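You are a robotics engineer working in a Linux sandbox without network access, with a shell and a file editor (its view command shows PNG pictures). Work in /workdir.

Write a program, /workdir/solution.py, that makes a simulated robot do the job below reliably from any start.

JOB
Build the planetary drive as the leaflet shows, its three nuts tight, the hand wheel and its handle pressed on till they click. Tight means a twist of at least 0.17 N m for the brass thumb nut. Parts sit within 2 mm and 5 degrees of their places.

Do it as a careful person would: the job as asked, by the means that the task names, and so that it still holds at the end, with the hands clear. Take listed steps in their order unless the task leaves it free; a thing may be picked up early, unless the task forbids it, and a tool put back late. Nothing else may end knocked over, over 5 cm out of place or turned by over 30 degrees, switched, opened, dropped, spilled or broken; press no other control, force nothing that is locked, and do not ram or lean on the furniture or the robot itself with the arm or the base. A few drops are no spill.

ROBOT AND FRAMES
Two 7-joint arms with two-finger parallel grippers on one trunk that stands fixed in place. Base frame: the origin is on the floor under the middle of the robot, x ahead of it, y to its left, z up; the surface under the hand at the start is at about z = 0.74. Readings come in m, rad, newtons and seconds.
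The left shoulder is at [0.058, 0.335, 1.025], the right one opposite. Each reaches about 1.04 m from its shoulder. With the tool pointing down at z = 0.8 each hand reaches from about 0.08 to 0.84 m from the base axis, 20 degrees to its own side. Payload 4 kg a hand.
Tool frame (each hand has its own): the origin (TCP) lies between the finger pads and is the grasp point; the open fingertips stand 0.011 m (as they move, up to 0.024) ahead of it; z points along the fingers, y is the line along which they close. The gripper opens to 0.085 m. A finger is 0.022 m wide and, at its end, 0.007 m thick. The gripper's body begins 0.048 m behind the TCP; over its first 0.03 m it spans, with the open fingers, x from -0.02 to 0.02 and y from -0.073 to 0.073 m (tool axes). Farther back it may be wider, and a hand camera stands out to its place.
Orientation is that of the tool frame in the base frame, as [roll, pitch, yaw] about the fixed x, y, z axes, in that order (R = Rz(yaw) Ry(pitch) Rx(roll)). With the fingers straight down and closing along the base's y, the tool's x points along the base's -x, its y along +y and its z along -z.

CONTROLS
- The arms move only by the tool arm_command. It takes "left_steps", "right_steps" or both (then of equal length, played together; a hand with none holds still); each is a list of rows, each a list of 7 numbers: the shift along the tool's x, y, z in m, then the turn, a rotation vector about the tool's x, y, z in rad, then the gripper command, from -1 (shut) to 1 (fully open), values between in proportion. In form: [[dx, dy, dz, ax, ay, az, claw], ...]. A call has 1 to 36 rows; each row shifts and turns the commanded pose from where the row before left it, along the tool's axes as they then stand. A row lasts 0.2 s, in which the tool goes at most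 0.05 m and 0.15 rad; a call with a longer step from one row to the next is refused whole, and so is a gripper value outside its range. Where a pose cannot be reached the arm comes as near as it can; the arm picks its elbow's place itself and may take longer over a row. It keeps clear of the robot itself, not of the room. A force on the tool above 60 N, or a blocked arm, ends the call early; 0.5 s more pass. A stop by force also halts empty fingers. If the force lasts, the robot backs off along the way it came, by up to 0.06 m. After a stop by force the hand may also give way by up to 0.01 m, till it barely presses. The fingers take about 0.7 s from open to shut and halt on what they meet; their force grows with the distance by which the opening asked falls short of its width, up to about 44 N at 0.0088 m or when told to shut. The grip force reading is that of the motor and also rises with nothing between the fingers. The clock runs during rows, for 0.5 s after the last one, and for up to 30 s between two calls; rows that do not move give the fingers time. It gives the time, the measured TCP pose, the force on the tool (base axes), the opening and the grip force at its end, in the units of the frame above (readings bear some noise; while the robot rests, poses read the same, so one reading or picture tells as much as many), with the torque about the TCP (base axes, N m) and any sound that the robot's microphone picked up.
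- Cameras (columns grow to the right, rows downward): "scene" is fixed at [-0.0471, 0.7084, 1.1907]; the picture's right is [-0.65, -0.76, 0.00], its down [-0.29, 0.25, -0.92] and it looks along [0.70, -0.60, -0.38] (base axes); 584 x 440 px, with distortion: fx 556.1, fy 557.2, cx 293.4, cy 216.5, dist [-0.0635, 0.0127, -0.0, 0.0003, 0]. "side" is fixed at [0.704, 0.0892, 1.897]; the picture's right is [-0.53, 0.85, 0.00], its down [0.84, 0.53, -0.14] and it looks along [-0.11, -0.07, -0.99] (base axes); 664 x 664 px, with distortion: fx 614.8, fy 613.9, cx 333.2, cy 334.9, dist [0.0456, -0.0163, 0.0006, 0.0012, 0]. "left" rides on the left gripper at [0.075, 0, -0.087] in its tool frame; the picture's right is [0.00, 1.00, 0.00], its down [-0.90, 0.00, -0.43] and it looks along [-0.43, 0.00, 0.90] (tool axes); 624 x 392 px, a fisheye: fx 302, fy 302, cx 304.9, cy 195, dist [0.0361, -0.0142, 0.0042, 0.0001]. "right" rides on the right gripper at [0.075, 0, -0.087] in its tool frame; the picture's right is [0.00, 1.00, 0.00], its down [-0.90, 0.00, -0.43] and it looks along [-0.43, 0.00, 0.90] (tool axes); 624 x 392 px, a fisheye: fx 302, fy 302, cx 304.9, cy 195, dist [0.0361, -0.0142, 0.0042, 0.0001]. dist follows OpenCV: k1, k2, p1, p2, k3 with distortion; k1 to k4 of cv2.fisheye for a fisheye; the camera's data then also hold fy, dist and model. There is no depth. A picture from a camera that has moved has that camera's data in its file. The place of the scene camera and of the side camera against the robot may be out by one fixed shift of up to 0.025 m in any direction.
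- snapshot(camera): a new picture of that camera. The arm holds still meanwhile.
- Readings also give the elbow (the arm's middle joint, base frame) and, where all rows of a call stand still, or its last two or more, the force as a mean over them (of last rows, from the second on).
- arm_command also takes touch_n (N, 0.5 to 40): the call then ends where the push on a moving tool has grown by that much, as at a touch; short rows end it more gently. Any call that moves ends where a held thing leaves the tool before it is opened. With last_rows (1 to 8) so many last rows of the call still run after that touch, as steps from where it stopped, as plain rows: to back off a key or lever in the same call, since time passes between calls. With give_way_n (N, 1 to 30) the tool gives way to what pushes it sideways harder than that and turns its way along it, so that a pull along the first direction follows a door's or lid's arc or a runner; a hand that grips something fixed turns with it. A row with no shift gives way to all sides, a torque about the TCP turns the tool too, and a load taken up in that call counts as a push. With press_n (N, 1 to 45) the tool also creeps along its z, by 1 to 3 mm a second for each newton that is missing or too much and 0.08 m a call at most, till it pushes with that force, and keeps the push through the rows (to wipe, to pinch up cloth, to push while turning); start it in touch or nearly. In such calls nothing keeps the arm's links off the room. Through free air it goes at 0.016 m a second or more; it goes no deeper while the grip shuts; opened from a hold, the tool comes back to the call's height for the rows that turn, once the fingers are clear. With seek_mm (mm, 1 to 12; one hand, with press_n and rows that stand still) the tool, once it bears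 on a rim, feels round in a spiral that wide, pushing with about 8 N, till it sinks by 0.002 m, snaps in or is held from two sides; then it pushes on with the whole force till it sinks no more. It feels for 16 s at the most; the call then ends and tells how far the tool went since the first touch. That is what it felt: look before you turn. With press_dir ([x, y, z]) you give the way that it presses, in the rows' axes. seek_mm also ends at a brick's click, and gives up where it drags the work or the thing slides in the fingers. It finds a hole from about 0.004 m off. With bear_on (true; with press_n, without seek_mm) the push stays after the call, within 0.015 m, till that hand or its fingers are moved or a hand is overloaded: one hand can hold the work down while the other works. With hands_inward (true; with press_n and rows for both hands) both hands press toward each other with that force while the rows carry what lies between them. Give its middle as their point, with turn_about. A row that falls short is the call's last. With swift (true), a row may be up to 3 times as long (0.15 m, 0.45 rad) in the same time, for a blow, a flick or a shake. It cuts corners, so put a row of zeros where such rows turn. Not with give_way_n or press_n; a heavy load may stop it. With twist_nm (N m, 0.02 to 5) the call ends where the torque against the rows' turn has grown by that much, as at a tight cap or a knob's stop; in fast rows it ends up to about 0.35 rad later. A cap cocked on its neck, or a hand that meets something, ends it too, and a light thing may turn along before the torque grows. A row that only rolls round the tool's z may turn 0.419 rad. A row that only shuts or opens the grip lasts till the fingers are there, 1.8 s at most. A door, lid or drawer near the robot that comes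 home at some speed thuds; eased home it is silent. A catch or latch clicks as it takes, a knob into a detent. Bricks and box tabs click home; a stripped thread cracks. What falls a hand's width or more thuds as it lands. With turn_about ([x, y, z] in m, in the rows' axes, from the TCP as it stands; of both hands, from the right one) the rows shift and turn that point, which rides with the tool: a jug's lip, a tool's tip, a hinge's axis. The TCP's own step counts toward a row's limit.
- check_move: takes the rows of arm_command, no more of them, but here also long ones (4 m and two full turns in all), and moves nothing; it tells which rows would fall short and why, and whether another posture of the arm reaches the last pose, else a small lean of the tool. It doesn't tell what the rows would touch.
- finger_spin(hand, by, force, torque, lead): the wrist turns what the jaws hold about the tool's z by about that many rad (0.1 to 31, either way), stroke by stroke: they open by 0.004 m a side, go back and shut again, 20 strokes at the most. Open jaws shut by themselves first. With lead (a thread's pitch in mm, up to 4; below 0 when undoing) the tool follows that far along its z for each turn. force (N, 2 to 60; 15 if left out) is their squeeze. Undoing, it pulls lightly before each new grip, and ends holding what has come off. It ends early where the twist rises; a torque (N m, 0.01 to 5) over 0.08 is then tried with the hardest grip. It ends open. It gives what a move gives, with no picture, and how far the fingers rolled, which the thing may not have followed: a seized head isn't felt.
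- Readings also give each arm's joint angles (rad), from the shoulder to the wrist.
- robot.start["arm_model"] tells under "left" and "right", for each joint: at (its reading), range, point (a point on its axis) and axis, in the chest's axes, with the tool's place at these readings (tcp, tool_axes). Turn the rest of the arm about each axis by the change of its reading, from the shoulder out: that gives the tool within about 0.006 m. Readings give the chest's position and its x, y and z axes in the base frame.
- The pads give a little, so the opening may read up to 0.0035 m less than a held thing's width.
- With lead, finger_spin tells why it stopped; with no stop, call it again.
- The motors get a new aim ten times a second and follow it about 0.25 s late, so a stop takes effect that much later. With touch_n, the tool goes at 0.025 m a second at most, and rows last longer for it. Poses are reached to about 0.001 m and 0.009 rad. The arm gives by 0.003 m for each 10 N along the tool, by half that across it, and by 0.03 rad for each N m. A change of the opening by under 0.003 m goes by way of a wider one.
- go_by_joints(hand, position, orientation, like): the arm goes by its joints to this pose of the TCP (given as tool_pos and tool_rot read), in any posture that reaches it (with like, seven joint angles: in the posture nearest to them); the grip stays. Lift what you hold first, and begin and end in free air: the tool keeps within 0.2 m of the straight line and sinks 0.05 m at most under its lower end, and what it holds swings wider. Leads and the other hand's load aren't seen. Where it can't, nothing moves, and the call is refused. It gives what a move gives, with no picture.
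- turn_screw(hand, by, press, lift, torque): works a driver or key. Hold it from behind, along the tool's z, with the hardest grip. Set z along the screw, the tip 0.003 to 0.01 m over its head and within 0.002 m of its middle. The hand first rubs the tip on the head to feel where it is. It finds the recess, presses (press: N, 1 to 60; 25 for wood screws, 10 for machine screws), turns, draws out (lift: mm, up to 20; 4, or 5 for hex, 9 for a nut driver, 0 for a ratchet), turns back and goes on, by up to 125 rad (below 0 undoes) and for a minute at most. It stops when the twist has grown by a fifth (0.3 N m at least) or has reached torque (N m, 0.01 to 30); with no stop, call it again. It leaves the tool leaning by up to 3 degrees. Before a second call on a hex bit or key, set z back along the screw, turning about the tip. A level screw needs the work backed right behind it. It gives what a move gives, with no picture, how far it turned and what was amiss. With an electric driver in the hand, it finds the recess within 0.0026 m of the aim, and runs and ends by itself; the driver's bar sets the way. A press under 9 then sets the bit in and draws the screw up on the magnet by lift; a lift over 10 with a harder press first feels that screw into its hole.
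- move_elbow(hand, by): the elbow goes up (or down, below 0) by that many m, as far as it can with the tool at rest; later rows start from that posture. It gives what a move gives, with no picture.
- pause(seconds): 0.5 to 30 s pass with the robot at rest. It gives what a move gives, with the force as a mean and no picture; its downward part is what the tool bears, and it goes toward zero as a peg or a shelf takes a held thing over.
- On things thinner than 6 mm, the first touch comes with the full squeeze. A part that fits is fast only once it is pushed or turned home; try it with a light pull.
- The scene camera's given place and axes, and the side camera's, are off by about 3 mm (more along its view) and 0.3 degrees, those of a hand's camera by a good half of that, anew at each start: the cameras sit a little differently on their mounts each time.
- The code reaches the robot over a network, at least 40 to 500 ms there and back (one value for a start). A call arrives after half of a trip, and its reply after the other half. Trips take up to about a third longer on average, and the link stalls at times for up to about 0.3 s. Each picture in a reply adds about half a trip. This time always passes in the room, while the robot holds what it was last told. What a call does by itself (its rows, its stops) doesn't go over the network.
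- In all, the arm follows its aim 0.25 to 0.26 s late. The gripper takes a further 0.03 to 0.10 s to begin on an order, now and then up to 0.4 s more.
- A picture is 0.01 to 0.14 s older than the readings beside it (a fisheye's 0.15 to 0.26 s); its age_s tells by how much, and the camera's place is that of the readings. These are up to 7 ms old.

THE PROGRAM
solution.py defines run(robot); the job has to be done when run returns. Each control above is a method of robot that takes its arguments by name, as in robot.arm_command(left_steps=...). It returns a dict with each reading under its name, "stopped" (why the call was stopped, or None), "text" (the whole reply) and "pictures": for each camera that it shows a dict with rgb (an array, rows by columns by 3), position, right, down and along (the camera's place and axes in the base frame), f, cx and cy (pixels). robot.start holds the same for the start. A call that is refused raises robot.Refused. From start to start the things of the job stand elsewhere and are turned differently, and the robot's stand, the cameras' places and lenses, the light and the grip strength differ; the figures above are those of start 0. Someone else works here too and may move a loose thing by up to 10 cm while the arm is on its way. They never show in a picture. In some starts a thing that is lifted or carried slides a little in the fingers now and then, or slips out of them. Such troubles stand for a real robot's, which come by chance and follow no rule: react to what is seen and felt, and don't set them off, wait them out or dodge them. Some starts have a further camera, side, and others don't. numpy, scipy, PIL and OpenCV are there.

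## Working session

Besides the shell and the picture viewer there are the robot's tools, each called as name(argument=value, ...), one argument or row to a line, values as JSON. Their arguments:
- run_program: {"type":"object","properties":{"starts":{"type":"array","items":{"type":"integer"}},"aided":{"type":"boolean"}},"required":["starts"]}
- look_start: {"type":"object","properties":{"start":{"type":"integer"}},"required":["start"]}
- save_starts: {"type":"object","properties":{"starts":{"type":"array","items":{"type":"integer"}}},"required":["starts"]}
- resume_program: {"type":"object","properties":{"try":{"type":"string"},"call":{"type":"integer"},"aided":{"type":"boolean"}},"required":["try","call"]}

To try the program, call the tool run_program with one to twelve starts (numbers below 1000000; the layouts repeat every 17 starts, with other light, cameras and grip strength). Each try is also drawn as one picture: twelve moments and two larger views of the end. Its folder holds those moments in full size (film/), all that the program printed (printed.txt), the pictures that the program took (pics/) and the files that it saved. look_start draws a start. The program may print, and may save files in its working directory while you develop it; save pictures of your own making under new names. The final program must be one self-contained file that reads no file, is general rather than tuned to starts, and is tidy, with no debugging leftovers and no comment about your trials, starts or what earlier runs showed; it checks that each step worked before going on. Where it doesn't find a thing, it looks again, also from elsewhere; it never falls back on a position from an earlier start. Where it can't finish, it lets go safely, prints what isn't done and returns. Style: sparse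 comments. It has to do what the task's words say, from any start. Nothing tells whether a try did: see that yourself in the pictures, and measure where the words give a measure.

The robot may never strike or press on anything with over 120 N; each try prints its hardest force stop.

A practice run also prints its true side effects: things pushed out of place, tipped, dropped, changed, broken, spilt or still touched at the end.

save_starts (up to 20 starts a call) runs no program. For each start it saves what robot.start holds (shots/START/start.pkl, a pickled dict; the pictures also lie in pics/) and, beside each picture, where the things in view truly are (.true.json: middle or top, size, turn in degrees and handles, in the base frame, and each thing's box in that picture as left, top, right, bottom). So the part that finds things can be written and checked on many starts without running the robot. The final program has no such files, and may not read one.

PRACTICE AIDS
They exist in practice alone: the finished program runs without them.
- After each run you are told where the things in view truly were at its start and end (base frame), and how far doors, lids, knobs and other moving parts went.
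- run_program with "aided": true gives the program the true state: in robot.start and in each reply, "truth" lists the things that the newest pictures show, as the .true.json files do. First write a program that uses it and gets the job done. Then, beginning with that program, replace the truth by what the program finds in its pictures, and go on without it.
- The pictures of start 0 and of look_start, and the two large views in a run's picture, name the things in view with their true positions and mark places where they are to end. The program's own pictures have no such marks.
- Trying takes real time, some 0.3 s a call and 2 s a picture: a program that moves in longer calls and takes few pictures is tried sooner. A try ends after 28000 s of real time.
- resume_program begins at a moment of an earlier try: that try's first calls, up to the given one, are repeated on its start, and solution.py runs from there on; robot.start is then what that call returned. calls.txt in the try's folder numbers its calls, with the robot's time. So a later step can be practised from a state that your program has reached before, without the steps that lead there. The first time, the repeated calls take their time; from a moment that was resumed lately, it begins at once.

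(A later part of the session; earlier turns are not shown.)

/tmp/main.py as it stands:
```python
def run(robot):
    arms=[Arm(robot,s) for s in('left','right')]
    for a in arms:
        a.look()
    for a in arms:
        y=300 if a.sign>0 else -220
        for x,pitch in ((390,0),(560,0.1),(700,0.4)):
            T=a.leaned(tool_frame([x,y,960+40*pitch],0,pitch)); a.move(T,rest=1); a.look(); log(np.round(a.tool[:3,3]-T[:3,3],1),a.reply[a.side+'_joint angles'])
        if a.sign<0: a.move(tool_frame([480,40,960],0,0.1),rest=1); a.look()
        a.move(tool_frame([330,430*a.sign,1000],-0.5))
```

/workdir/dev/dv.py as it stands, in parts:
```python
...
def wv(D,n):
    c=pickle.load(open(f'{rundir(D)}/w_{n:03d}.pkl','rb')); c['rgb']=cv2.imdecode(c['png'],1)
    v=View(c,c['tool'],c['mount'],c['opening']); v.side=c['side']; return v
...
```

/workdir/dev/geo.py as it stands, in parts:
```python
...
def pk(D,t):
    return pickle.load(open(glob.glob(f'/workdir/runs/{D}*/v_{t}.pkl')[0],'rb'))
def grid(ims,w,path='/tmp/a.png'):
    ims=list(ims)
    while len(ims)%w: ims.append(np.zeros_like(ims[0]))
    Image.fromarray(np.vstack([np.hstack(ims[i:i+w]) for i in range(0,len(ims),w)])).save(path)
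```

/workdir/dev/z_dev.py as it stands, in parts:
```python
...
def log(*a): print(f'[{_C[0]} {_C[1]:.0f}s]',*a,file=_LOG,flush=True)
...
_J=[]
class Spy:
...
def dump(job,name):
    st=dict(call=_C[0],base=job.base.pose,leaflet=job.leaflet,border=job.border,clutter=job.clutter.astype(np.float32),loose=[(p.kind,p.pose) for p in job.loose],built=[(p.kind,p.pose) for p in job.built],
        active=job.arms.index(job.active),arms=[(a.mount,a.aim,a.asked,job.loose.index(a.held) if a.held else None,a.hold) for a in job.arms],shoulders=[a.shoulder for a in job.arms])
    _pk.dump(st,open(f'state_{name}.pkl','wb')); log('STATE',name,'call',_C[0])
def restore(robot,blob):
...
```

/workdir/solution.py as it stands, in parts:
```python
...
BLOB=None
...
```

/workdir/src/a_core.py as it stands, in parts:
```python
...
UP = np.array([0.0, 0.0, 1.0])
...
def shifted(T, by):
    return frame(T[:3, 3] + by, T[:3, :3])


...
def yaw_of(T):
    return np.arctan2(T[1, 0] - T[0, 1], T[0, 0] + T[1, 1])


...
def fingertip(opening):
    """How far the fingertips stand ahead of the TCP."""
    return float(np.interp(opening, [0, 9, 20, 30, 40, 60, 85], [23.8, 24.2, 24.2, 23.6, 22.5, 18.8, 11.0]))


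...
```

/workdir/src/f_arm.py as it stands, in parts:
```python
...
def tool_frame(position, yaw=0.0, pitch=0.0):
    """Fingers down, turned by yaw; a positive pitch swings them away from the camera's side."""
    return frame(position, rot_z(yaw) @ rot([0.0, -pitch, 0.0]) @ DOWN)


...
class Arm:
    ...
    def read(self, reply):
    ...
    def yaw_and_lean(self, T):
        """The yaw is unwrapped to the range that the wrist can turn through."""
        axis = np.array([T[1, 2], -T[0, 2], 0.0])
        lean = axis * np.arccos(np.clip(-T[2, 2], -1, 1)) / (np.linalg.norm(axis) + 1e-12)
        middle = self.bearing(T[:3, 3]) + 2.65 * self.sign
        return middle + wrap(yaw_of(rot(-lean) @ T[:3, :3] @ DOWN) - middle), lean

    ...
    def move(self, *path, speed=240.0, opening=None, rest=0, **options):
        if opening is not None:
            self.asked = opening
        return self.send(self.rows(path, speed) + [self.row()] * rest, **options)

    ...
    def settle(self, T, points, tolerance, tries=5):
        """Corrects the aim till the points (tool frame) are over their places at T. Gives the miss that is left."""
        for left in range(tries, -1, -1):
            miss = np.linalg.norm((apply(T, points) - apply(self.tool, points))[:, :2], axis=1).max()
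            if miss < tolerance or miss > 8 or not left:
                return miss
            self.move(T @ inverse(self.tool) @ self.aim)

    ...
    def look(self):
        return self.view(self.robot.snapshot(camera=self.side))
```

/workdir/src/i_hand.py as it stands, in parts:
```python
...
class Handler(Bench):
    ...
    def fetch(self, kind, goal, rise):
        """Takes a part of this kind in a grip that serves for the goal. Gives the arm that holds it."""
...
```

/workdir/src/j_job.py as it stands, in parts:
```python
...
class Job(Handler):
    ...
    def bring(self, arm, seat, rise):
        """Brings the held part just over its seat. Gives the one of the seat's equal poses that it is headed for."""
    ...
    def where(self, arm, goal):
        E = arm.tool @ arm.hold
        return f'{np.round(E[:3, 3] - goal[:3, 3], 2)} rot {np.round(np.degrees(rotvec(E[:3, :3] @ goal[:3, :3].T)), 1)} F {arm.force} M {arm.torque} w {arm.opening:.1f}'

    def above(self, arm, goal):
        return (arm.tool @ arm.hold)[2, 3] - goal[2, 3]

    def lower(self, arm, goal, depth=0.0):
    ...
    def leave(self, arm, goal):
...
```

```bash
cd /workdir; for f in dev/build.py dev/main1.py dev/z_dev.py dev/dv.py dev/truth.py dev/fake.py; do echo "## $f"; cat $f; done; ls runs/010_start17 | head -30; tail -5 runs/010_start17/calls.txt
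```

```text
## dev/build.py
import sys,glob,base64,pickle
# usage: build.py main.py [state.pkl]
s=''.join(open(f).read() for f in sorted(glob.glob('/workdir/src/[a-y]_*.py')))+open('/workdir/dev/z_dev.py').read()
blob=None
if len(sys.argv)>2:
    b=open(sys.argv[2],'rb').read(); blob=base64.b64encode(b).decode(); print('call',pickle.loads(b)['call'])
s+=f'\nBLOB={blob!r}\n'+open(sys.argv[1]).read()
open('/workdir/solution.py','w').write(s); compile(s,'s','exec')
## dev/main1.py
def run(robot):
    robot=Spy(robot)
    job=restore(robot,BLOB) if BLOB else Job(robot); _J.append(job)
    try:
        if not BLOB: job.survey(); dump(job,'00')
        for i,(kind,seat,rise) in enumerate(job.steps()):
            if i<len(job.built): continue
            if i>=LAST: break
            log('=====',i,kind)
            job.attempt(kind,seat,rise); dump(job,f'{i+1:02d}')
    except Exception:
        log(_tb.format_exc()); print(_tb.format_exc()[-400:])
LAST=13
## dev/z_dev.py


import pickle as _pk, base64 as _b64, time as _time, traceback as _tb
np.set_printoptions(suppress=True, linewidth=200)
_LOG=open('log.txt','w')
_C=[0,0.0]
def log(*a): print(f'[{_C[0]} {_C[1]:.0f}s]',*a,file=_LOG,flush=True)
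_N=[0]
_view=Arm.view
def _view2(self,reply):
    v=_view(self,reply); _N[0]+=1; v.n=_N[0]
    _pk.dump(dict(png=cv2.imencode('.png',v.rgb)[1],f=v.focal[0],fy=v.focal[1],cx=v.centre[0],cy=v.centre[1],dist=v.dist,tool=v.tool,mount=v.mount,opening=v.opening,side=self.side,
        held=self.held and self.held.kind,hold=self.hold,parts=[(p.kind,p.pose) for p in _J[0].built+_J[0].loose+[_J[0].base] if p] if _J else []),open(f'w_{_N[0]:03d}.pkl','wb'))
    log(f'   (look {_N[0]} {self.side})',np.round(self.reply.get(self.side+'_joint angles',[0]),1))
    return v
Arm.view=_view2
_J=[]
class Spy:
    def __init__(s,r): s.r=r; s.start=r.start; s.Refused=r.Refused
    def __getattr__(s,k):
        f=getattr(s.r,k)
        def g(**kw):
            o=f(**kw); _C[0]+=1; _C[1]=o.get('time',_C[1])
            extra=[l for l in o['text'].split('\n') if not l.startswith(('time:','left_','right_','chest ')) and 'joints allow' not in l and k!='snapshot']
            if extra: log('   !',k,[e.replace('the force on the tool changed by as much as was asked; the commanded pose now lies on the row\'s line, as far along as the tool got','touch') for e in extra])
            return o
        return g
def dump(job,name):
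    st=dict(call=_C[0],base=job.base.pose,leaflet=job.leaflet,border=job.border,clutter=job.clutter.astype(np.float32),loose=[(p.kind,p.pose) for p in job.loose],built=[(p.kind,p.pose) for p in job.built],
        active=job.arms.index(job.active),arms=[(a.mount,a.aim,a.asked,job.loose.index(a.held) if a.held else None,a.hold) for a in job.arms],shoulders=[a.shoulder for a in job.arms])
    _pk.dump(st,open(f'state_{name}.pkl','wb')); log('STATE',name,'call',_C[0])
def restore(robot,blob):
    st=_pk.loads(_b64.b64decode(blob))
    job=Job(robot); _C[0]=st['call']
    job.base=Part('base',st['base']); job.leaflet=st['leaflet']; job.border=st['border']; job.clutter=st['clutter']
    job.loose=[Part(*p) for p in st['loose']]; job.built=[Part(*p) for p in st['built']]; job.active=job.arms[st['active']]
    for a,(m,aim,asked,held,hold) in zip(job.arms,st['arms']):
        a.mount,a.aim,a.asked,a.hold=m,aim,asked,hold; a.held=None if held is None else job.loose[held]
    return job
## dev/dv.py
import sys,glob,pickle; sys.path.insert(0,'/workdir/dev')
for f in sorted(glob.glob('/workdir/src/[a-e]_*.py')): exec(open(f).read())
from PIL import Image
from geo import grid
def _mount():
    a=np.array([-np.sin(0.4446),0,np.cos(0.4446)]); r=np.array([0,1.,0])
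    return frame([75.2,0,-87.4],np.array([r,np.cross(a,r),a]).T)
MOUNT0=_mount()
def camT(c): return frame(np.array(c['position'])*1000,Rotation.from_matrix(np.array([c['right'],c['down'],c['along']]).T).as_matrix())
def pk(D,t): return pickle.load(open(glob.glob(f'/workdir/runs/{D}*/v_{t}.pkl')[0],'rb'))
def oldview(D,t,mount=None,src='cam'):
    c=pk(D,t)
    tool=camT(c)@inverse(MOUNT0) if src=='cam' else frame(c['p']*1000,c['R'])
    return View(c,tool,MOUNT0 if mount is None else mount,c.get('w',0.085)*1000)
def overlay(shape,T,v,size=420,others=(),margin=1.15):
    p,d=visible_edges(shape,T,v,others)
    uv=v.project(apply(T,p)) if len(p) else v.project(T[None,:3,3])
    lo,hi=uv.min(0),uv.max(0); c=(lo+hi)/2; h=max((hi-lo).max()/2*margin+3,20); s=size/(2*h)
    M=np.array([[s,0,size/2-s*c[0]],[0,s,size/2-s*c[1]]])
    im=cv2.warpAffine(v.rgb,M,(size,size),flags=cv2.INTER_CUBIC)
    im=((im/255.)**0.8*255).astype(np.uint8)
    for q in uv*s+M[:,2]: cv2.circle(im,(int(q[0]*16),int(q[1]*16)),14,(255,0,255),-1,cv2.LINE_AA,4)
    return im
def rundir(D): return sorted(glob.glob(f'/workdir/runs/{D}*'))[0]
def wv(D,n):
    c=pickle.load(open(f'{rundir(D)}/w_{n:03d}.pkl','rb')); c['rgb']=cv2.imdecode(c['png'],1)
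    v=View(c,c['tool'],c['mount'],c['opening']); v.side=c['side']; return v
def wraw(D,n): return pickle.load(open(f'{rundir(D)}/w_{n:03d}.pkl','rb'))
def show(D,n,kind=None,size=460,T=None,margin=1.25):
    v=wv(D,n); c=wraw(D,n)
    if kind is None and c['held']: kind,T=c['held'],v.tool@c['hold']
    elif T is None:
        ps=[p for k,p in c['parts'] if k==kind]; T=min(ps,key=lambda p:apart(p[:3,3],v.tool[:3,3]))
    im=overlay(SHAPES[kind],T,v,size,margin=margin); cv2.putText(im,f'{n} {kind}',(4,16),0,0.55,(255,255,0),1); return im
## dev/truth.py
import json
KIND={'ball bearing':'bearing','pulley carrier':'pulley carrier','sun carrier':'sun carrier','ring gear':'ring','planet gear':'planet','sun gear':'sun','bridge':'bridge'}
def truth(layout):
    out={}
    for f in sorted(glob.glob(f'/workdir/shots/{layout}/pics/*.true.json')):
        for t in json.load(open(f))['things']:
            out[(t['name'],tuple(t['centre']))]=t
    res=[]
    for t in out.values():
        k=KIND.get(t['name'],'nut' if 'nut' in t['name'] else t['name']); c=np.array(t['centre'])*1000; y=np.radians(t['yaw'])
        if 'carrier' in k: y-=np.pi/2; c=c-polar(7.5,y)
        if k=='ring': y+=np.pi/2; c=c-polar(8,y)
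        if k=='bridge': y+=np.pi/2; c=c-polar(15.5,y)
        res.append((k,upright(c[0],c[1],740,y)))
    return res
## dev/fake.py
# offline planner check on surveyed starts (no images after the survey)
exec(open('/workdir/dev/dv.py').read())
for f in sorted(glob.glob('/workdir/src/[f-y]_*.py')): exec(open(f).read())
import time
np.set_printoptions(suppress=True)
def log(*a): pass
class R: pass
for s in map(int,sys.argv[1:]):
    r=R(); r.start=pickle.load(open(f'/workdir/shots/{s-17}/start.pkl','rb'))
    job=Job(r); vs=[wv(f'006_start{s}',n) for n in range(1,10)]
    B=Chart(vs,(400,-200),(800,300)).find('base',1)[0]
    B,m,sc=calibrate([[v for v in vs if v.side==k] for k in ('left','right')],B)
    for v in vs: v.mount=m[v.side=='right']
    job.base=Part('base',upright(*B[:3,3],wrap(yaw_of(B),THIRD))); job.leaflet=find_leaflet(vs,B); job.take_stock(vs)
    print('start',s,np.round(job.base.place),len(job.loose),len(job.clutter),job.border)
    for kind,seat,rise in job.steps():
        t=time.time(); goal=seat(); out=''; tg=Target(kind,alike(kind,goal),rise,job.obstacles(*job.loose))
        for k in range(3):
            parts=[p for p in job.loose if p.kind==kind]
            cost,ch,part=min([(*job.plan_direct(p,tg),p) for p in parts],key=lambda a:a[0])
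            if cost>9:
                c2,ch2,p2=min([(*job.plan_relay(p),p) for p in parts],key=lambda a:a[0])
                if c2+6<cost:
                    arm,H=ch2; g=job.best_spot(arm,H,p2.pose@H,job.free_spots(p2))[1]
                    out+=f' relay(d{cost:.1f} r{c2:.1f} {arm.side[0]} lean {np.degrees(leaning(H)/15):.0f} {p2.place[:2].round()}->{g[:2,3].round()})'; p2.pose=g; job.active=arm; arm.aim=g@H; continue
            break
        if ch is None: print(kind,'FAIL',out,part.place); job.loose.remove(part); part.pose=goal; job.built.append(part); continue
        arm,H=ch; job.active=arm
        g=tg.best(arm,H,part.pose@H)[1]
        print(f'{kind[:9]:9} {time.time()-t:.1f}s {arm.side[0]} c{cost:.1f} lean {np.degrees(leaning(H)/15):.0f} gap {clearance(part.pose@H,part.width+SPARE,job.obstacles(part)):.0f}/{clearance(g@H,part.width+6,job.obstacles(part)):.0f}',out)
        t=time.time(); arm.aim=shifted(part.pose@H,25*UP); arm.held=part; arm.hold=inverse(H); arm.opening=part.width; pa=route(arm,shifted(g@H,(rise+10)*UP),job.obstacles(part)); arm.held=None
        if len(sys.argv)==2: print('     route',round(time.time()-t,1),len(arm.rows(pa,150)),[int((T@arm.hold)[2,3]-740) for T in pa[::2]])
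        arm.aim=g@H; job.loose.remove(part); part.pose=g; job.built.append(part)
calls.txt
film
film.png
log.txt
pics
printed.txt
solution.py
state_00.pkl
state_01.pkl
state_02.pkl
state_03.pkl
state_04.pkl
state_05.pkl
state_06.pkl
state_07.pkl
state_08.pkl
state_09.pkl
state_10.pkl
state_11.pkl
state_12.pkl
state_13.pkl
w_001.pkl
w_002.pkl
w_003.pkl
w_004.pkl
w_005.pkl
w_006.pkl
w_007.pkl
w_008.pkl
w_009.pkl
302 434.6 s arm_command
303 436.0 s arm_command
304 437.3 s arm_command
305 439.3 s arm_command
306 439.5 s snapshot
```

```bash
cd /workdir; cat runs/010_start17/log.txt | cut -c1-220 | tail -90; ls pics start0/pics runs/010_start17/film
```

```text
[207 295s]   over seat: yaw -2.33 lean 9 miss 0.73 [ 0.09  0.73 20.57] rot [ 0.   0.1 -0.1] F [-0.1  0.  -0.3] M [ 0.01  0.03 -0.02] w 15.1
[208 297s]    ! arm_command ['stopped in row 1 (right hand): touch']
[208 297s]   lowered [ 0.63 -0.35  8.08] rot [ 0.1 -0.1 -0.3] F [-0.8 -0.2 -0.3] M [-0.03  0.02 -0.02] w 15.1
[209 301s]    ! arm_command ['the right tool went since the first touch: [0.0017, 0.0012, -0.0085]', 'stopped in row 3 (right hand): it sank and bears again, or is held from two sides; the commanded pose is now the measu
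[209 301s]   sought [ 2.3   1.2  -1.84] rot [ 0.2  0.4 -0.1] F [-0.4 -0.3  1.1] M [ 0.   -0.01 -0.01] w 14.7 time: 300.6
left_tool_pos: [0.2978, 0.4803, 1.004]
left_tool_rot: [-3.14, 0.001, 0.553]
left_force: [-0.2, -0.3, -0.6]
left_mean force: [-0.1, 0.12, -0.05]
left_ft_torque: [0.01, 0.0, -0.01]
left_grip_width: 0.0848
left_grip_force: 0.1
left_joint angles: [-0.234, -0.019, 0.33, 2.023, 0.009, 1.138, 0
[213 305s]    (look 44 right) [ 0.5  1.1 -0.2  0.5  0.2  1.4  0.2]
[213 305s]   built planet [-0.12 -0.71  0.12] yaw 5.1 score 0.54
[213 305s]   built sun carrier [-0.47 -0.05 -0.31] yaw -1.8 score 0.54
[213 305s] STATE 09 call 213
[213 305s] ===== 9 planet
[213 305s] direct [6.6, 3.5]
[213 305s] pick planet right [ 568. -363.  740.] yaw -2.36 lean 6
[215 309s]    (look 45 right) [-0.1  0.8 -0.2  1.5  0.3  0.9  0.6]
[215 309s]   seen [-0.2 -0.9  0. ] score 0.59 colour 0.99
[220 315s]   gripped 15.2 err [0.7 0.1 0.7] F [ 0.8 -0.4  1.8]
[223 321s]    (look 46 right) [ 0.5  1.2  0.   0.3 -0.1  1.6 -0.7]
[223 321s]   hold fixed [ 0.2  -0.22 -0.02] [ 0.1 -0.   0.7] score 0.50
[223 321s]   hold moved [ 0.2  -0.22 -0.02] [ 0.1 -0.   0.7] score 0.50
[223 321s]   hold free [ 0.36 -0.2   0.05] [0.1 1.  0.6] score 0.50
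[229 326s]   over seat: yaw -3.29 lean 6 miss 1.18 [-1.16  0.2  18.87] rot [-0.3  0.  -0.1] F [ 0.7 -0.5  0.9] M [ 0.02  0.03 -0.02] w 15.2
[230 328s]   lowered [-1.88  1.52 -0.84] rot [-0.2 -0.1 -0.1] F [-0.7 -0.6  3.5] M [-0.01  0.01  0.04] w 15.2
[234 332s]    (look 47 right) [ 0.5  1.2  0.   0.3 -0.1  1.7 -0.7]
[234 332s]   built planet [-0.42 -0.07  0.22] yaw 0.9 score 0.58
[234 332s]   built sun carrier [-0.37  0.31 -1.1 ] yaw 0.2 score 0.52
[234 332s] STATE 10 call 234
[234 332s] ===== 10 planet
[234 332s] direct [5.7]
[234 332s] pick planet left [793.  51. 740.] yaw 2.79 lean 12
[237 342s]    (look 48 left) [ 0.4  1.3 -0.   0.4  0.   1.3 -0. ]
[237 342s]   seen [ 0.8 -0.1  0. ] score 0.51 colour 1.00
[242 348s]   gripped 15.3 err [-0.3  0.9  0.9] F [-0.9 -0.2 -0.3]
[245 352s]    (look 49 left) [ 0.4  0.9 -0.1  1.   0.   1.   0.2]
[245 352s]   hold fixed [-0.37  0.28 -0.08] [-0.2 -0.   0.9] score 0.35
[245 352s]   hold moved [-0.37  0.27 -0.08] [-0.2 -0.   1. ] score 0.35
[245 352s]   hold free [-0.26  0.34 -0.21] [-0.2  0.   1. ] score 0.36
[251 357s]   over seat: yaw 2.46 lean 12 miss 0.42 [ 0.12  0.4  20.59] rot [-0.2 -0.3  0.2] F [-0.4 -0.1 -0.6] M [-0.02 -0.04  0.02] w 15.3
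[252 359s]   lowered [-0.77 -1.82 -0.6 ] rot [-0.1 -0.4  0.3] F [0.7 1.7 4.5] M [ 0.1  -0.04 -0.01] w 15.3
[256 364s]    (look 50 left) [ 0.4  0.9 -0.1  1.   0.   1.1  0.2]
[256 364s]   built planet [-1.19 -0.5   0.68] yaw 2.8 score 0.54
[256 364s]   built sun carrier [-0.26 -0.13  0.25] yaw -0.2 score 0.41
[256 364s] STATE 11 call 256
[256 364s] ===== 11 sun
[256 364s] direct [1.8]
[256 364s] pick sun right [ 635. -250.  740.] yaw -4.35 lean 0
[259 371s]    (look 51 right) [ 0.3  0.8  0.3  1.3 -0.2  1.  -1.2]
[259 371s]   seen [ 0.7 -0.6  0. ] score 0.52 colour 1.00
[264 377s]   gripped 9.6 err [-0.2 -0.5  1.7] F [ 0.4  0.5 -0.2]
[267 382s]    (look 52 right) [ 0.6  1.2  0.2  0.4 -0.2  1.6 -1.5]
[267 382s]   hold fixed [-0.13  0.07 -0.  ] [-0.  -0.   0.7] score 0.43
[267 382s]   hold moved [-0.13  0.07 -0.  ] [-0.  -0.   0.7] score 0.43
[267 382s]   hold free [-0.2   0.07  0.  ] [ 0.  -0.3  0.7] score 0.43
[273 388s]   over seat: yaw -4.13 lean 0 miss 0.73 [-0.41  0.6  16.77] rot [ 0.3 -0.1  0.3] F [-1.1 -0.1 -0.1] M [0.01 0.02 0.  ] w 9.6
[274 389s]   lowered [-0.64 -0.35 -0.53] rot [ 0.4 -0.2  0.4] F [-0.5 -0.3  5.7] M [-0.04  0.05 -0.05] w 9.6
[278 394s]    (look 53 right) [ 0.6  1.2  0.2  0.3 -0.2  1.6 -1.5]
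[278 394s]   built sun [-0.46  0.   -0.45] yaw 0.2 score 0.48
[278 394s]   built sun carrier [ 0.41  0.13 -0.33] yaw -0.9 score 0.47
[278 394s] STATE 12 call 278
[278 394s] ===== 12 bridge
[278 394s] direct [2.1]
[278 394s] pick bridge left [676. 440. 740.] yaw 3.2 lean 0
[281 402s]    (look 54 left) [-0.1  0.9  0.1  1.2 -0.1  1.   0.2]
[281 402s]   seen [2.  1.8 0. ] score 0.07 colour 0.00
[281 402s] TROUBLE the bridge is not where it was
[283 407s]    (look 55 left) [-0.5  0.9 -0.6  1.1  0.4  1.3  2.8]
[285 411s]    (look 56 left) [-0.3  0.8 -0.2  1.1  0.2  1.3  1.3]
[287 415s]    (look 57 left) [-0.1  0.8  0.2  1.1 -0.1  1.3 -0.3]
[287 415s] bridge 0.52(730,446)
[287 415s] direct [0.6]
[287 415s] pick bridge left [730. 446. 740.] yaw 3.24 lean 0
[289 418s]    (look 58 left) [-0.1  1.   0.1  1.  -0.1  1.1  0.1]
[289 418s]   seen [0.5 0.2 0. ] score 0.54 colour 1.00
[294 423s]   gripped 10.0 err [0.4 2.2 1. ] F [-0.2  0.2 -0.9]
[297 429s]    (look 59 left) [ 0.6  1.   0.3  0.7 -0.3  1.5 -1.4]
[297 429s]   hold fixed [ 0.05  0.27 -0.  ] [ 0. -0.  0.] score 0.44
[297 429s]   hold moved [ 0.05  0.28 -0.  ] [ 0. -0.  0.] score 0.44
[297 429s]   hold free [-0.2   0.28  0.75] [-0.  -0.2  0. ] score 0.49
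[301 433s]   over seat: yaw 4.19 lean 0 miss 0.24 [-0.13  0.15 28.41] rot [-0.2 -0.2 -0. ] F [-0.4 -0.3 -0.6] M [ 0.   -0.01  0.02] w 10.0
[302 435s]   lowered [ 0.41 -0.73 -0.19] rot [-0.3 -0.4 -0.2] F [-0.2  1.4  7. ] M [-0.09  0.09  0.02] w 10.0
[306 439s]    (look 60 left) [ 0.6  1.   0.3  0.7 -0.3  1.4 -1.4]
[306 439s]   built bridge [-0.1  -0.66 -0.23] yaw -0.1 score 0.53
[306 439s]   built sun carrier [ 0.66 -1.08 -0.05] yaw -0.3 score 0.55
[306 439s] STATE 13 call 306
pics:

runs/010_start17/film:
00_0s.png
01_26s.png
02_47s.png
03_81s.png
04_104s.png
05_131s.png
06_156s.png
07_195s.png
08_244s.png
09_305s.png
10_360s.png
11_440s.png

start0/pics:
000_left.json
000_left.png
000_right.json
000_right.png
000_scene.json
000_scene.png
000_side.json
000_side.png
```

View /workdir/start0/pics/000_scene.png

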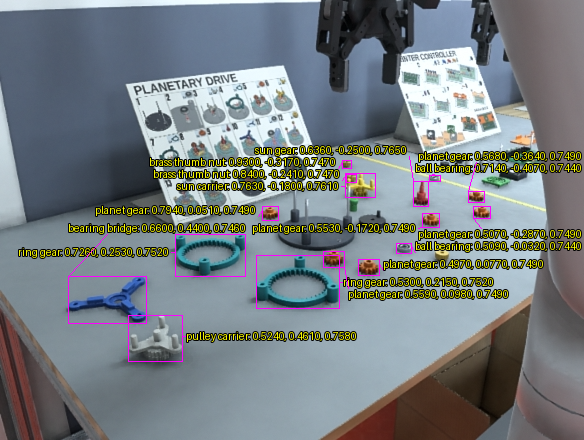

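```bash
cd /workdir; cat dev/leaf.py; cat dev/geo.py; ls runs/002_start0 runs/003_start0 runs/004_start0 | head -120 | tr '\n' ' '
```

```text
import sys,glob; sys.path.insert(0,'dev')
from geo import *
def rect(c,y0,y1,h0,h1,res=0.00025):
    ys=np.arange(y0,y1,-res); hs=np.arange(h1,h0,-res)
    H,Y=np.meshgrid(hs,ys,indexing='ij')
    P=np.stack([0.875+0.5*H,Y,0.74+0.866*H],-1)
    uv=proj(c,P).astype(np.float32)
    return cv2.remap(c['rgb'],uv[...,0],uv[...,1],cv2.INTER_LANCZOS4)
if __name__=='__main__':
    c=load('runs/002_start0/pics/019_left.png')
    Image.fromarray(rect(c,0.24,-0.1,0,0.27)).save('/tmp/a.png')
import numpy as np, cv2, json
from PIL import Image
def load(path):
    c=json.load(open(path.replace('.png','.json')))
    c={k:(np.array(v) if isinstance(v,list) else v) for k,v in c.items()}
    c['rgb']=np.array(Image.open(path).convert('RGB'))
    return c
def Rc(c): return np.array([c['right'],c['down'],c['along']])
def K(c): return np.array([[c['f'],0,c['cx']],[0,c.get('fy',c['f']),c['cy']],[0,0,1.]])
def rays(c,uv):
    uv=np.array(uv,float).reshape(-1,1,2)
    if c['model']=='fisheye': n=cv2.fisheye.undistortPoints(uv,K(c),np.array(c['dist'],float))
    else: n=cv2.undistortPoints(uv,K(c),np.array(c['dist'],float))
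    n=n.reshape(-1,2); d=np.c_[n,np.ones(len(n))]@Rc(c)
    return d/np.linalg.norm(d,axis=1)[:,None]
def onz(c,uv,z):
    d=rays(c,uv); return c['position']+d*((z-c['position'][2])/d[:,2])[:,None]
def proj(c,P):
    P=np.array(P,float); sh=P.shape[:-1]
    q=(P.reshape(-1,3)-c['position'])@Rc(c).T
    if c['model']=='fisheye':
        r=np.hypot(q[:,0],q[:,1])+1e-12; t=np.arctan2(r,q[:,2]); k=c['dist']; t2=t*t
        s=t*(1+t2*(k[0]+t2*(k[1]+t2*(k[2]+t2*k[3]))))/r
        uv=np.c_[c['f']*s*q[:,0]+c['cx'],c['fy']*s*q[:,1]+c['cy']]
    else:
        uv=cv2.projectPoints(q,np.zeros(3),np.zeros(3),K(c),np.array(c['dist'],float))[0].reshape(-1,2)
    return uv.reshape(sh+(2,))
def tri(obs):
    A=np.zeros((3,3));b=np.zeros(3)
    for c,uv in obs:
        d=rays(c,[uv])[0];M=np.eye(3)-np.outer(d,d);A+=M;b+=M@c['position']
    return np.linalg.solve(A,b)
def ortho(c,ctr,z,half,res):
    n=int(2*half/res); g=(np.arange(n)-(n-1)/2)*res
    X,Y=np.meshgrid(ctr[0]-g,ctr[1]-g,indexing='ij')
    uv=proj(c,np.stack([X,Y,np.full_like(X,z)],-1)).astype(np.float32)
    return cv2.remap(c['rgb'],uv[...,0],uv[...,1],cv2.INTER_CUBIC)
def virt(c,P,half,n=400,up=(0,0,1)):
    P=np.array(P,float); a=P-c['position']; a/=np.linalg.norm(a)
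    up=np.array(up,float)
    if abs(a@up)>0.97: up=np.array([1.,0,0])
    r=np.cross(a,up); r/=np.linalg.norm(r); d=np.cross(a,r)
    g=(np.arange(n)-(n-1)/2)*2*half/n
    V,U=np.meshgrid(g,g,indexing='ij')
    uv=proj(c,P+U[...,None]*r+V[...,None]*d).astype(np.float32)
    return cv2.remap(c['rgb'],uv[...,0],uv[...,1],cv2.INTER_LANCZOS4)
import pickle,glob
def pk(D,t):
    return pickle.load(open(glob.glob(f'/workdir/runs/{D}*/v_{t}.pkl')[0],'rb'))
def grid(ims,w,path='/tmp/a.png'):
    ims=list(ims)
    while len(ims)%w: ims.append(np.zeros_like(ims[0]))
    Image.fromarray(np.vstack([np.hstack(ims[i:i+w]) for i in range(0,len(ims),w)])).save(path)
runs/002_start0: calls.txt film.png printed.txt solution.py  runs/003_start0: calls.txt film.png printed.txt solution.py v_base_obl.pkl v_base_top.pkl v_bear_obl.pkl v_bear_top.pkl v_bridge_obl.pkl v_bridge_top.pkl v_handle_obl.pkl v_handle_top.pkl v_leaf0.pkl v_leaf1.pkl v_leaf2.pkl v_leafl0.pkl v_leafl1.pkl v_leafl2.pkl v_nut_obl.pkl v_nut_top.pkl v_planet_obl.pkl v_planet_top.pkl v_pulcar_obl.pkl v_pulcar_top.pkl v_ring_obl.pkl v_ring_top.pkl v_sun_obl.pkl v_sun_top.pkl v_suncar_obl.pkl v_suncar_top.pkl v_wheel_obl.pkl v_wheel_top.pkl  runs/004_start0: calls.txt film.png printed.txt solution.py 
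```

View /workdir/runs/010_start17/film.png

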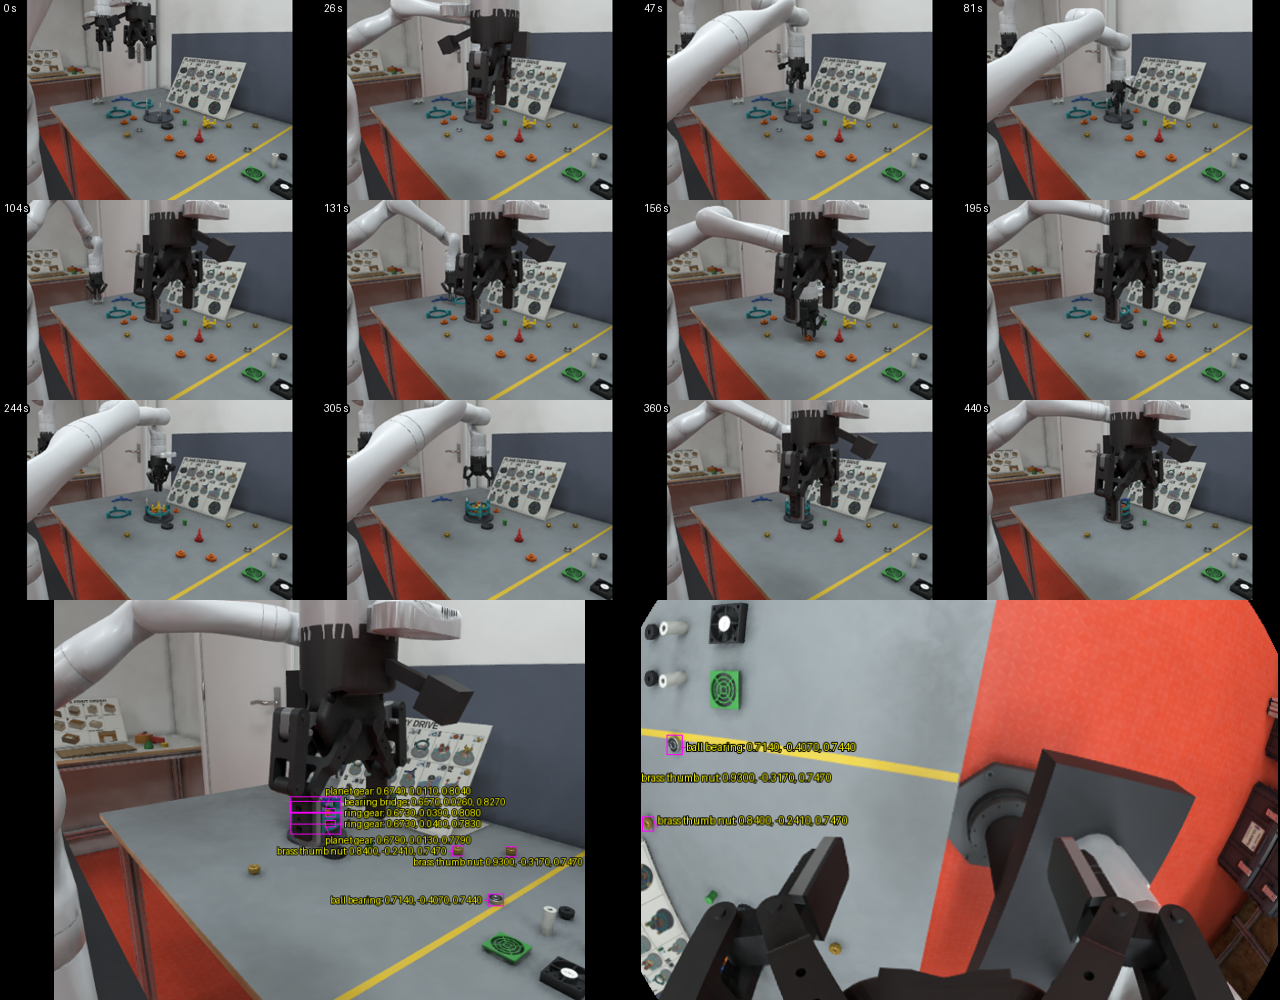

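```bash
cd /workdir; cat > /tmp/l.py <<'E'
import sys; sys.path.insert(0,'dev')
from geo import *
from leaf import rect
ims=[]
for t in ['leaf0','leaf1','leaf2','leafl0','leafl1','leafl2']:
    c=pk('003',t); ims.append(c['rgb'])
grid(ims,2)
E
python /tmp/l.py
```

```text
(no output)
```

View /tmp/a.png

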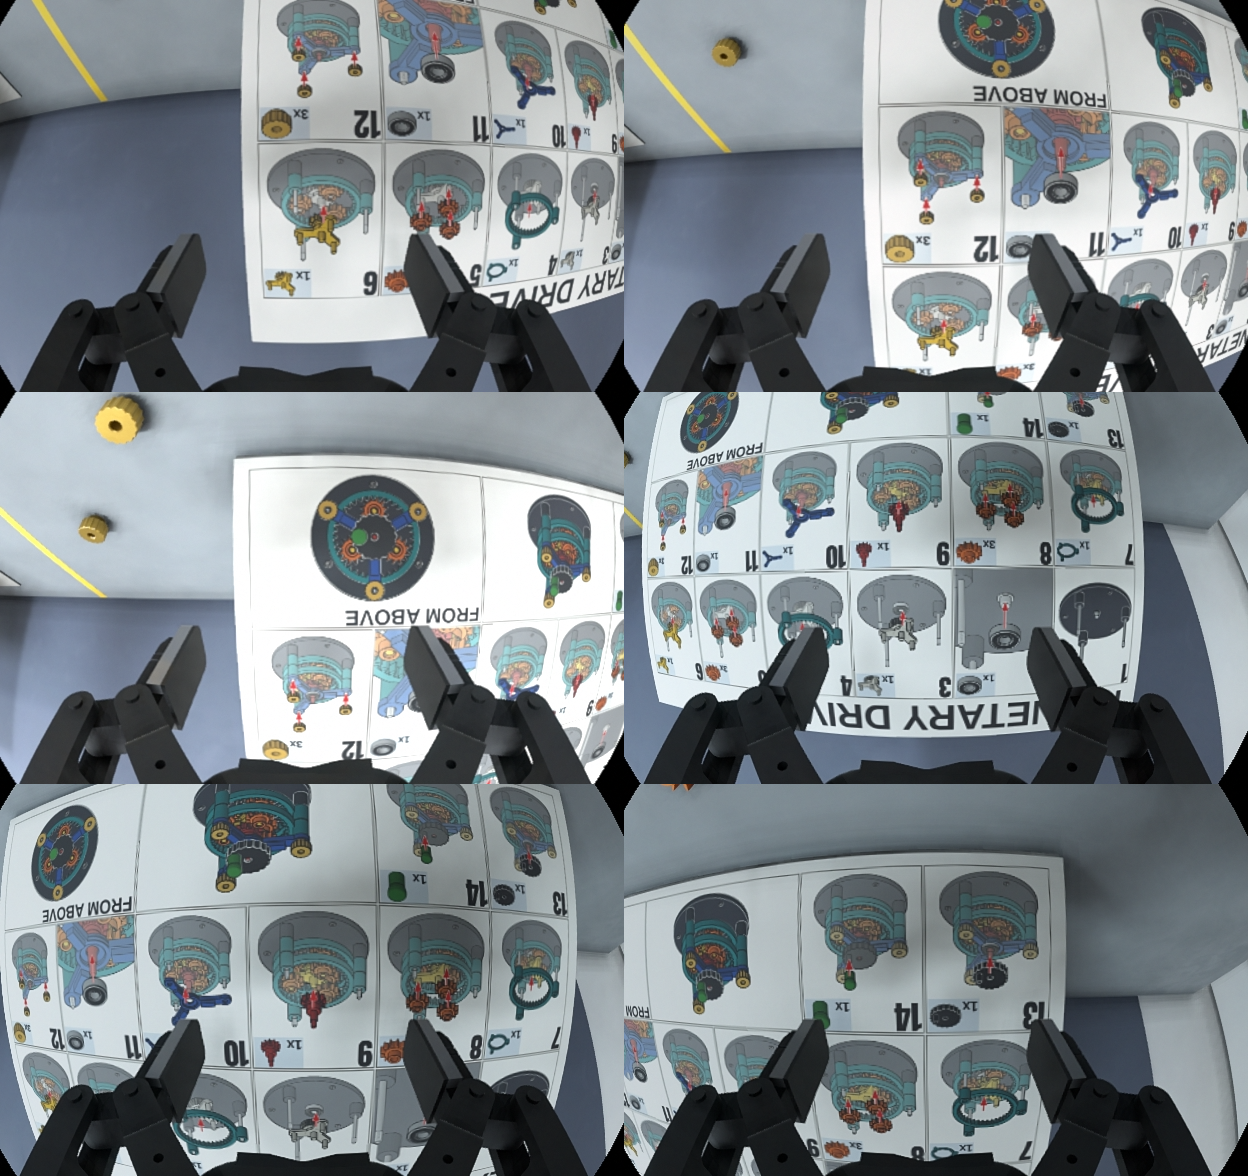

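```bash
cd /workdir; cat > dev/main2.py <<'E'
def txt(arm): return [l for l in arm.reply['text'].split('\n') if not l.startswith(('left_','right_','chest '))]
def run(robot):
    robot=Spy(robot)
    job=restore(robot,BLOB) if BLOB else Job(robot); _J.append(job)
    try:
        steps=job.steps()
        # bearing
        kind,seat,rise=steps[13]; seat=seat()
        high=shifted(seat,8*UP)
        arm=job.fetch(kind,high,rise-8); goal=job.bring(arm,high,rise-8); job.lower(arm,goal) if 0 else None
        arm.move(shifted(arm.aim,-UP*(job.above(arm,goal))),touch_n=6); log('lowered',job.where(arm,goal))
        hold=arm.hold
        job.leave(arm,shifted(goal,-8*UP))
        T=tool_frame(seat[:3,3]+UP*(7.8+fingertip(13)),yaw_of(job.base.pose)+np.pi/6+np.pi/3*round((arm.yaw_and_lean(arm.aim)[0]-np.pi/6)/(np.pi/3)))
        arm.move(shifted(T,25*UP),opening=14,rest=3); arm.settle(shifted(T,25*UP),[[0,0,24]],1.0,2)
        arm.move(shifted(arm.aim,-28*UP),touch_n=12); log('pushed',np.round(arm.tool[:3,3]-T[:3,3],1),arm.force,arm.opening)
        arm.move(shifted(arm.aim,40*UP)); dump(job,'14')
        kind,seat,rise=steps[15]; seat=seat()
        high=shifted(seat,0*UP)
        arm=job.fetch(kind,high,rise); goal=job.bring(arm,high,rise); dump(job,'14b')
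        arm.move(shifted(arm.aim,-UP*(job.above(arm,goal)+2)),touch_n=4); log('lowered',job.where(arm,goal)); dump(job,'14c')
        arm.look()
        for k in range(4):
            arm.read(robot.finger_spin(hand=arm.side,by=[3,12,15,15][k],lead=1.0,torque=0.25)); log('spun',job.where(arm,goal),txt(arm),arm.reply['stopped'])
            arm.look()
            if arm.reply['stopped']: break
        arm.aim=arm.tool; arm.asked=32
        job.leave(arm,goal); dump(job,'15')
    except Exception:
        log(_tb.format_exc()); print(_tb.format_exc()[-400:])
E
python dev/build.py dev/main2.py runs/010_start17/state_13.pkl
```

```text
call 306
```

resume_program(
  try="010_start17",
  call=306,
)

```text
start 17: the program ran to its end; ended at 534 s after 42 calls; force stops 0; side effects: none; picture: runs/011_start17/film.png
truly, at the start (base frame, m): ball bearing middle [0.509, -0.032, 0.744], turned 148.0 degrees; ball bearing middle [0.714, -0.407, 0.744], turned -123.0 degrees; pulley carrier middle [0.525, 0.461, 0.758], turned 170.0 degrees; sun carrier middle [0.763, -0.18, 0.761], turned 162.0 degrees; ring gear middle [0.53, 0.214, 0.752], turned -14.0 degrees; planet gear middle [0.553, -0.172, 0.749], turned 59.0 degrees; planet gear middle [0.497, 0.077, 0.749], turned 150.0 degrees; planet gear middle [0.507, -0.287, 0.749], turned 26.0 degrees; ring gear middle [0.726, 0.253, 0.752], turned -69.0 degrees; planet gear middle [0.559, 0.098, 0.749], turned -92.0 degrees; planet gear middle [0.794, 0.051, 0.749], turned 85.0 degrees; planet gear middle [0.568, -0.364, 0.749], turned -60.0 degrees; sun gear middle [0.636, -0.25, 0.765], turned -54.0 degrees; bearing bridge middle [0.66, 0.44, 0.746], turned 94.0 degrees; brass thumb nut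 middle [0.93, -0.317, 0.747], turned 83.0 degrees; brass thumb nut middle [0.84, -0.241, 0.747], turned -47.0 degrees
truly, at the end (base frame, m): ball bearing middle [0.665, 0.04, 0.753], turned 149.0 degrees; ball bearing middle [0.665, 0.039, 0.827], turned -45.0 degrees; pulley carrier middle [0.669, 0.046, 0.769], turned 148.0 degrees; sun carrier middle [0.67, 0.045, 0.791], turned 138.0 degrees; ring gear middle [0.673, 0.04, 0.808], turned -90.0 degrees; planet gear middle [0.681, 0.065, 0.779], turned 50.0 degrees; planet gear middle [0.635, 0.041, 0.779], turned 171.0 degrees; planet gear middle [0.684, 0.062, 0.804], turned 66.0 degrees; ring gear middle [0.673, 0.04, 0.783], turned -90.0 degrees; planet gear middle [0.679, 0.013, 0.779], turned -129.0 degrees; planet gear middle [0.674, 0.011, 0.804], turned 67.0 degrees; planet gear middle [0.635, 0.046, 0.804], turned -113.0 degrees; sun gear middle [0.665, 0.04, 0.82], turned -43.0 degrees; bearing bridge middle [0.657, 0.026, 0.827], turned 150.0 degrees; brass thumb nut middle [0.93, -0.317, 0.747], turned 83.0 degrees; brass thumb nut middle [0.84, -0.241, 0.747], turned -47.0 degrees
```

```bash
cd /workdir; cut -c1-420 runs/011_start17/log.txt; tail -45 runs/011_start17/calls.txt | tr '\n' ';'
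```

```text
[306 0s] direct [6.8]
[306 0s] pick bearing right [ 713. -407.  740.] yaw -3.4 lean 9
[309 447s]    (look 1 right) [-0.   0.9  0.2  1.2 -0.2  0.9 -0. ]
[309 447s]   seen [ 0.4 -0.4  0. ] score 0.78 colour 1.00
[314 453s]   gripped 25.4 err [ 0.1 -0.7  0.3] F [ 0.4 -0.4  0.7]
[317 458s]    (look 2 right) [ 0.5  1.  -0.1  0.8  0.   1.2  0.5]
[317 458s]   hold fixed [-0.17 -0.19 -0.02] [-0.  0.  0.] score 0.81
[317 458s]   hold moved [-0.17 -0.19 -0.02] [-0.  0.  0.] score 0.81
[317 458s]   hold free [-0.2  -0.19 -0.05] [-0.  -0.4 -0. ] score 0.81
[318 460s]   over seat: yaw -2.10 lean 9 miss 0.29 [-0.09  0.27 15.98] rot [ 0.2 -0.   0.1] F [-0.2  0.3  0.1] M [ 0.03 -0.02  0.  ] w 25.4
[319 461s] lowered [-0.6   1.67  0.58] rot [ 0.2 -0.   0.2] F [-0.8 -0.9 -1.1] M [-0.04  0.01  0.01] w 25.4
[323 465s]    (look 3 right) [ 0.5  1.  -0.1  0.7  0.   1.3  0.5]
[323 465s]   built bearing [-0.68 -0.48  0.45] yaw 0.0 score 0.82
[323 465s]   built sun carrier [ 0.58 -0.21 -0.06] yaw -2.2 score 0.49
[326 470s] pushed [ 1.  -0.1  0.7] [-0.6 -0.9  4.7] 13.799999999999999
[327 472s] STATE 14 call 327
[327 472s] direct [1.5, 3.8, inf]
[327 472s] pick nut right [440. -50. 740.] yaw -2.62 lean 3
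[329 476s]    (look 4 right) [ 0.6  0.7 -0.   1.8  0.   0.6 -0.1]
[329 476s]   seen [0.2 0.4 0. ] score 0.60 colour 1.00
[334 481s]   gripped 24.2 err [-0.4 -0.   0.3] F [-0.5  0.3  0.1]
[337 486s]    (look 5 right) [ 0.6  1.2 -0.3  0.4  0.2  1.6  1.2]
[337 486s]   hold fixed [-0.28 -0.14 -0.01] [ 0.  0. -0.] score 0.54
[337 486s]   hold moved [-0.28 -0.14 -0.01] [-0. -0. -0.] score 0.54
[337 486s]   hold free [-0.31 -0.13  0.16] [-0.   0.5 -0. ] score 0.54
[338 487s]   over seat: yaw -1.31 lean 3 miss 0.26 [-0.04 -0.26  7.47] rot [-0.  -0.3  0. ] F [ 4.7  2.5 -0.1] M [-0.03  0.09 -0.04] w 24.2
[338 487s] STATE 14b call 338
[339 488s]    ! arm_command ['stopped in row 1 (right hand): touch']
[339 488s] lowered [-0.04 -0.26  7.37] rot [-0.  -0.3  0. ] F [0.7 0.  0.9] M [ 0.   -0.03 -0.01] w 24.2
[339 488s] STATE 14c call 339
[340 488s]    (look 6 right) [ 0.6  1.2 -0.3  0.4  0.2  1.6  1.2]
[341 498s]    ! finger_spin ['fingers rolled: 3.002', 'strokes: 2']
[341 498s] spun [-1.14  0.74  7.31] rot [  -2.4    8.8 -171.5] F [ 0.2 -1.6 -0.1] M [ 0.    0.   -0.02] w 35.5 ['time: 497.8', 'fingers rolled: 3.002', 'strokes: 2'] None
[342 498s]    (look 7 right) [ 0.6  1.2  0.1  0.4 -0.1  1.5 -1.8]
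[343 530s]    ! finger_spin ['fingers rolled: 4.189', 'strokes: 2', 'stopped: the grip shut on nothing']
[343 530s] spun [-0.52 -0.68 12.21] rot [ -0.4   3.5 -52. ] F [ 0.5 -0.2  1.8] M [ 0.01 -0.01  0.02] w 0.0 ['time: 529.5', 'fingers rolled: 4.189', 'strokes: 2', 'stopped: the grip shut on nothing'] the grip shut on nothing
[344 530s]    (look 8 right) [ 0.6  1.2 -0.1  0.3  0.1  1.6  0.3]
[348 534s]    (look 9 right) [ 0.6  1.2 -0.1  0.3  0.1  1.6  0.3]
[348 534s]   built nut [-1.14 -1.07  1.88] yaw 0.0 score 0.73
[348 534s]   built sun carrier [ 0.57 -0.05 -0.21] yaw 0.7 score 0.35
[348 534s] STATE 15 call 348
304 437.3 s arm_command;305 439.3 s arm_command;306 439.5 s snapshot;307 443.7 s arm_command;308 447.0 s arm_command;309 447.1 s snapshot;310 448.9 s arm_command;311 449.8 s arm_command;312 450.6 s arm_command;313 451.8 s arm_command;314 452.8 s arm_command;315 453.8 s arm_command;316 458.5 s arm_command;317 458.7 s snapshot;318 459.7 s arm_command;319 461.0 s arm_command;320 462.0 s arm_command;321 463.0 s arm_command;322 464.9 s arm_command;323 465.0 s snapshot;324 467.3 s arm_command;325 468.1 s arm_command;326 469.9 s arm_command;327 471.5 s arm_command;328 475.7 s arm_command;329 475.8 s snapshot;330 477.6 s arm_command;331 478.4 s arm_command;332 479.3 s arm_command;333 480.4 s arm_command;334 481.4 s arm_command;335 482.5 s arm_command;336 486.0 s arm_command;337 486.1 s snapshot;338 487.3 s arm_command;339 488.4 s arm_command;340 488.6 s snapshot;341 497.8 s finger_spin;342 498.0 s snapshot;343 529.5 s finger_spin;344 529.6 s snapshot;345 531.0 s arm_command;346 532.1 s arm_command;347 534.2 s arm_command;348 534.3 s snapshot;
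```

```bash
cd /workdir; cat > /tmp/v.py <<'E'
exec(open('/workdir/dev/dv.py').read())
D=sys.argv[1]
grid([wv(D,int(n)).rgb for n in sys.argv[2:]],2)
E
cp /tmp/v.py dev/v.py; python dev/v.py 011 3 5 6 7 8 9
```

```text
(no output)
```

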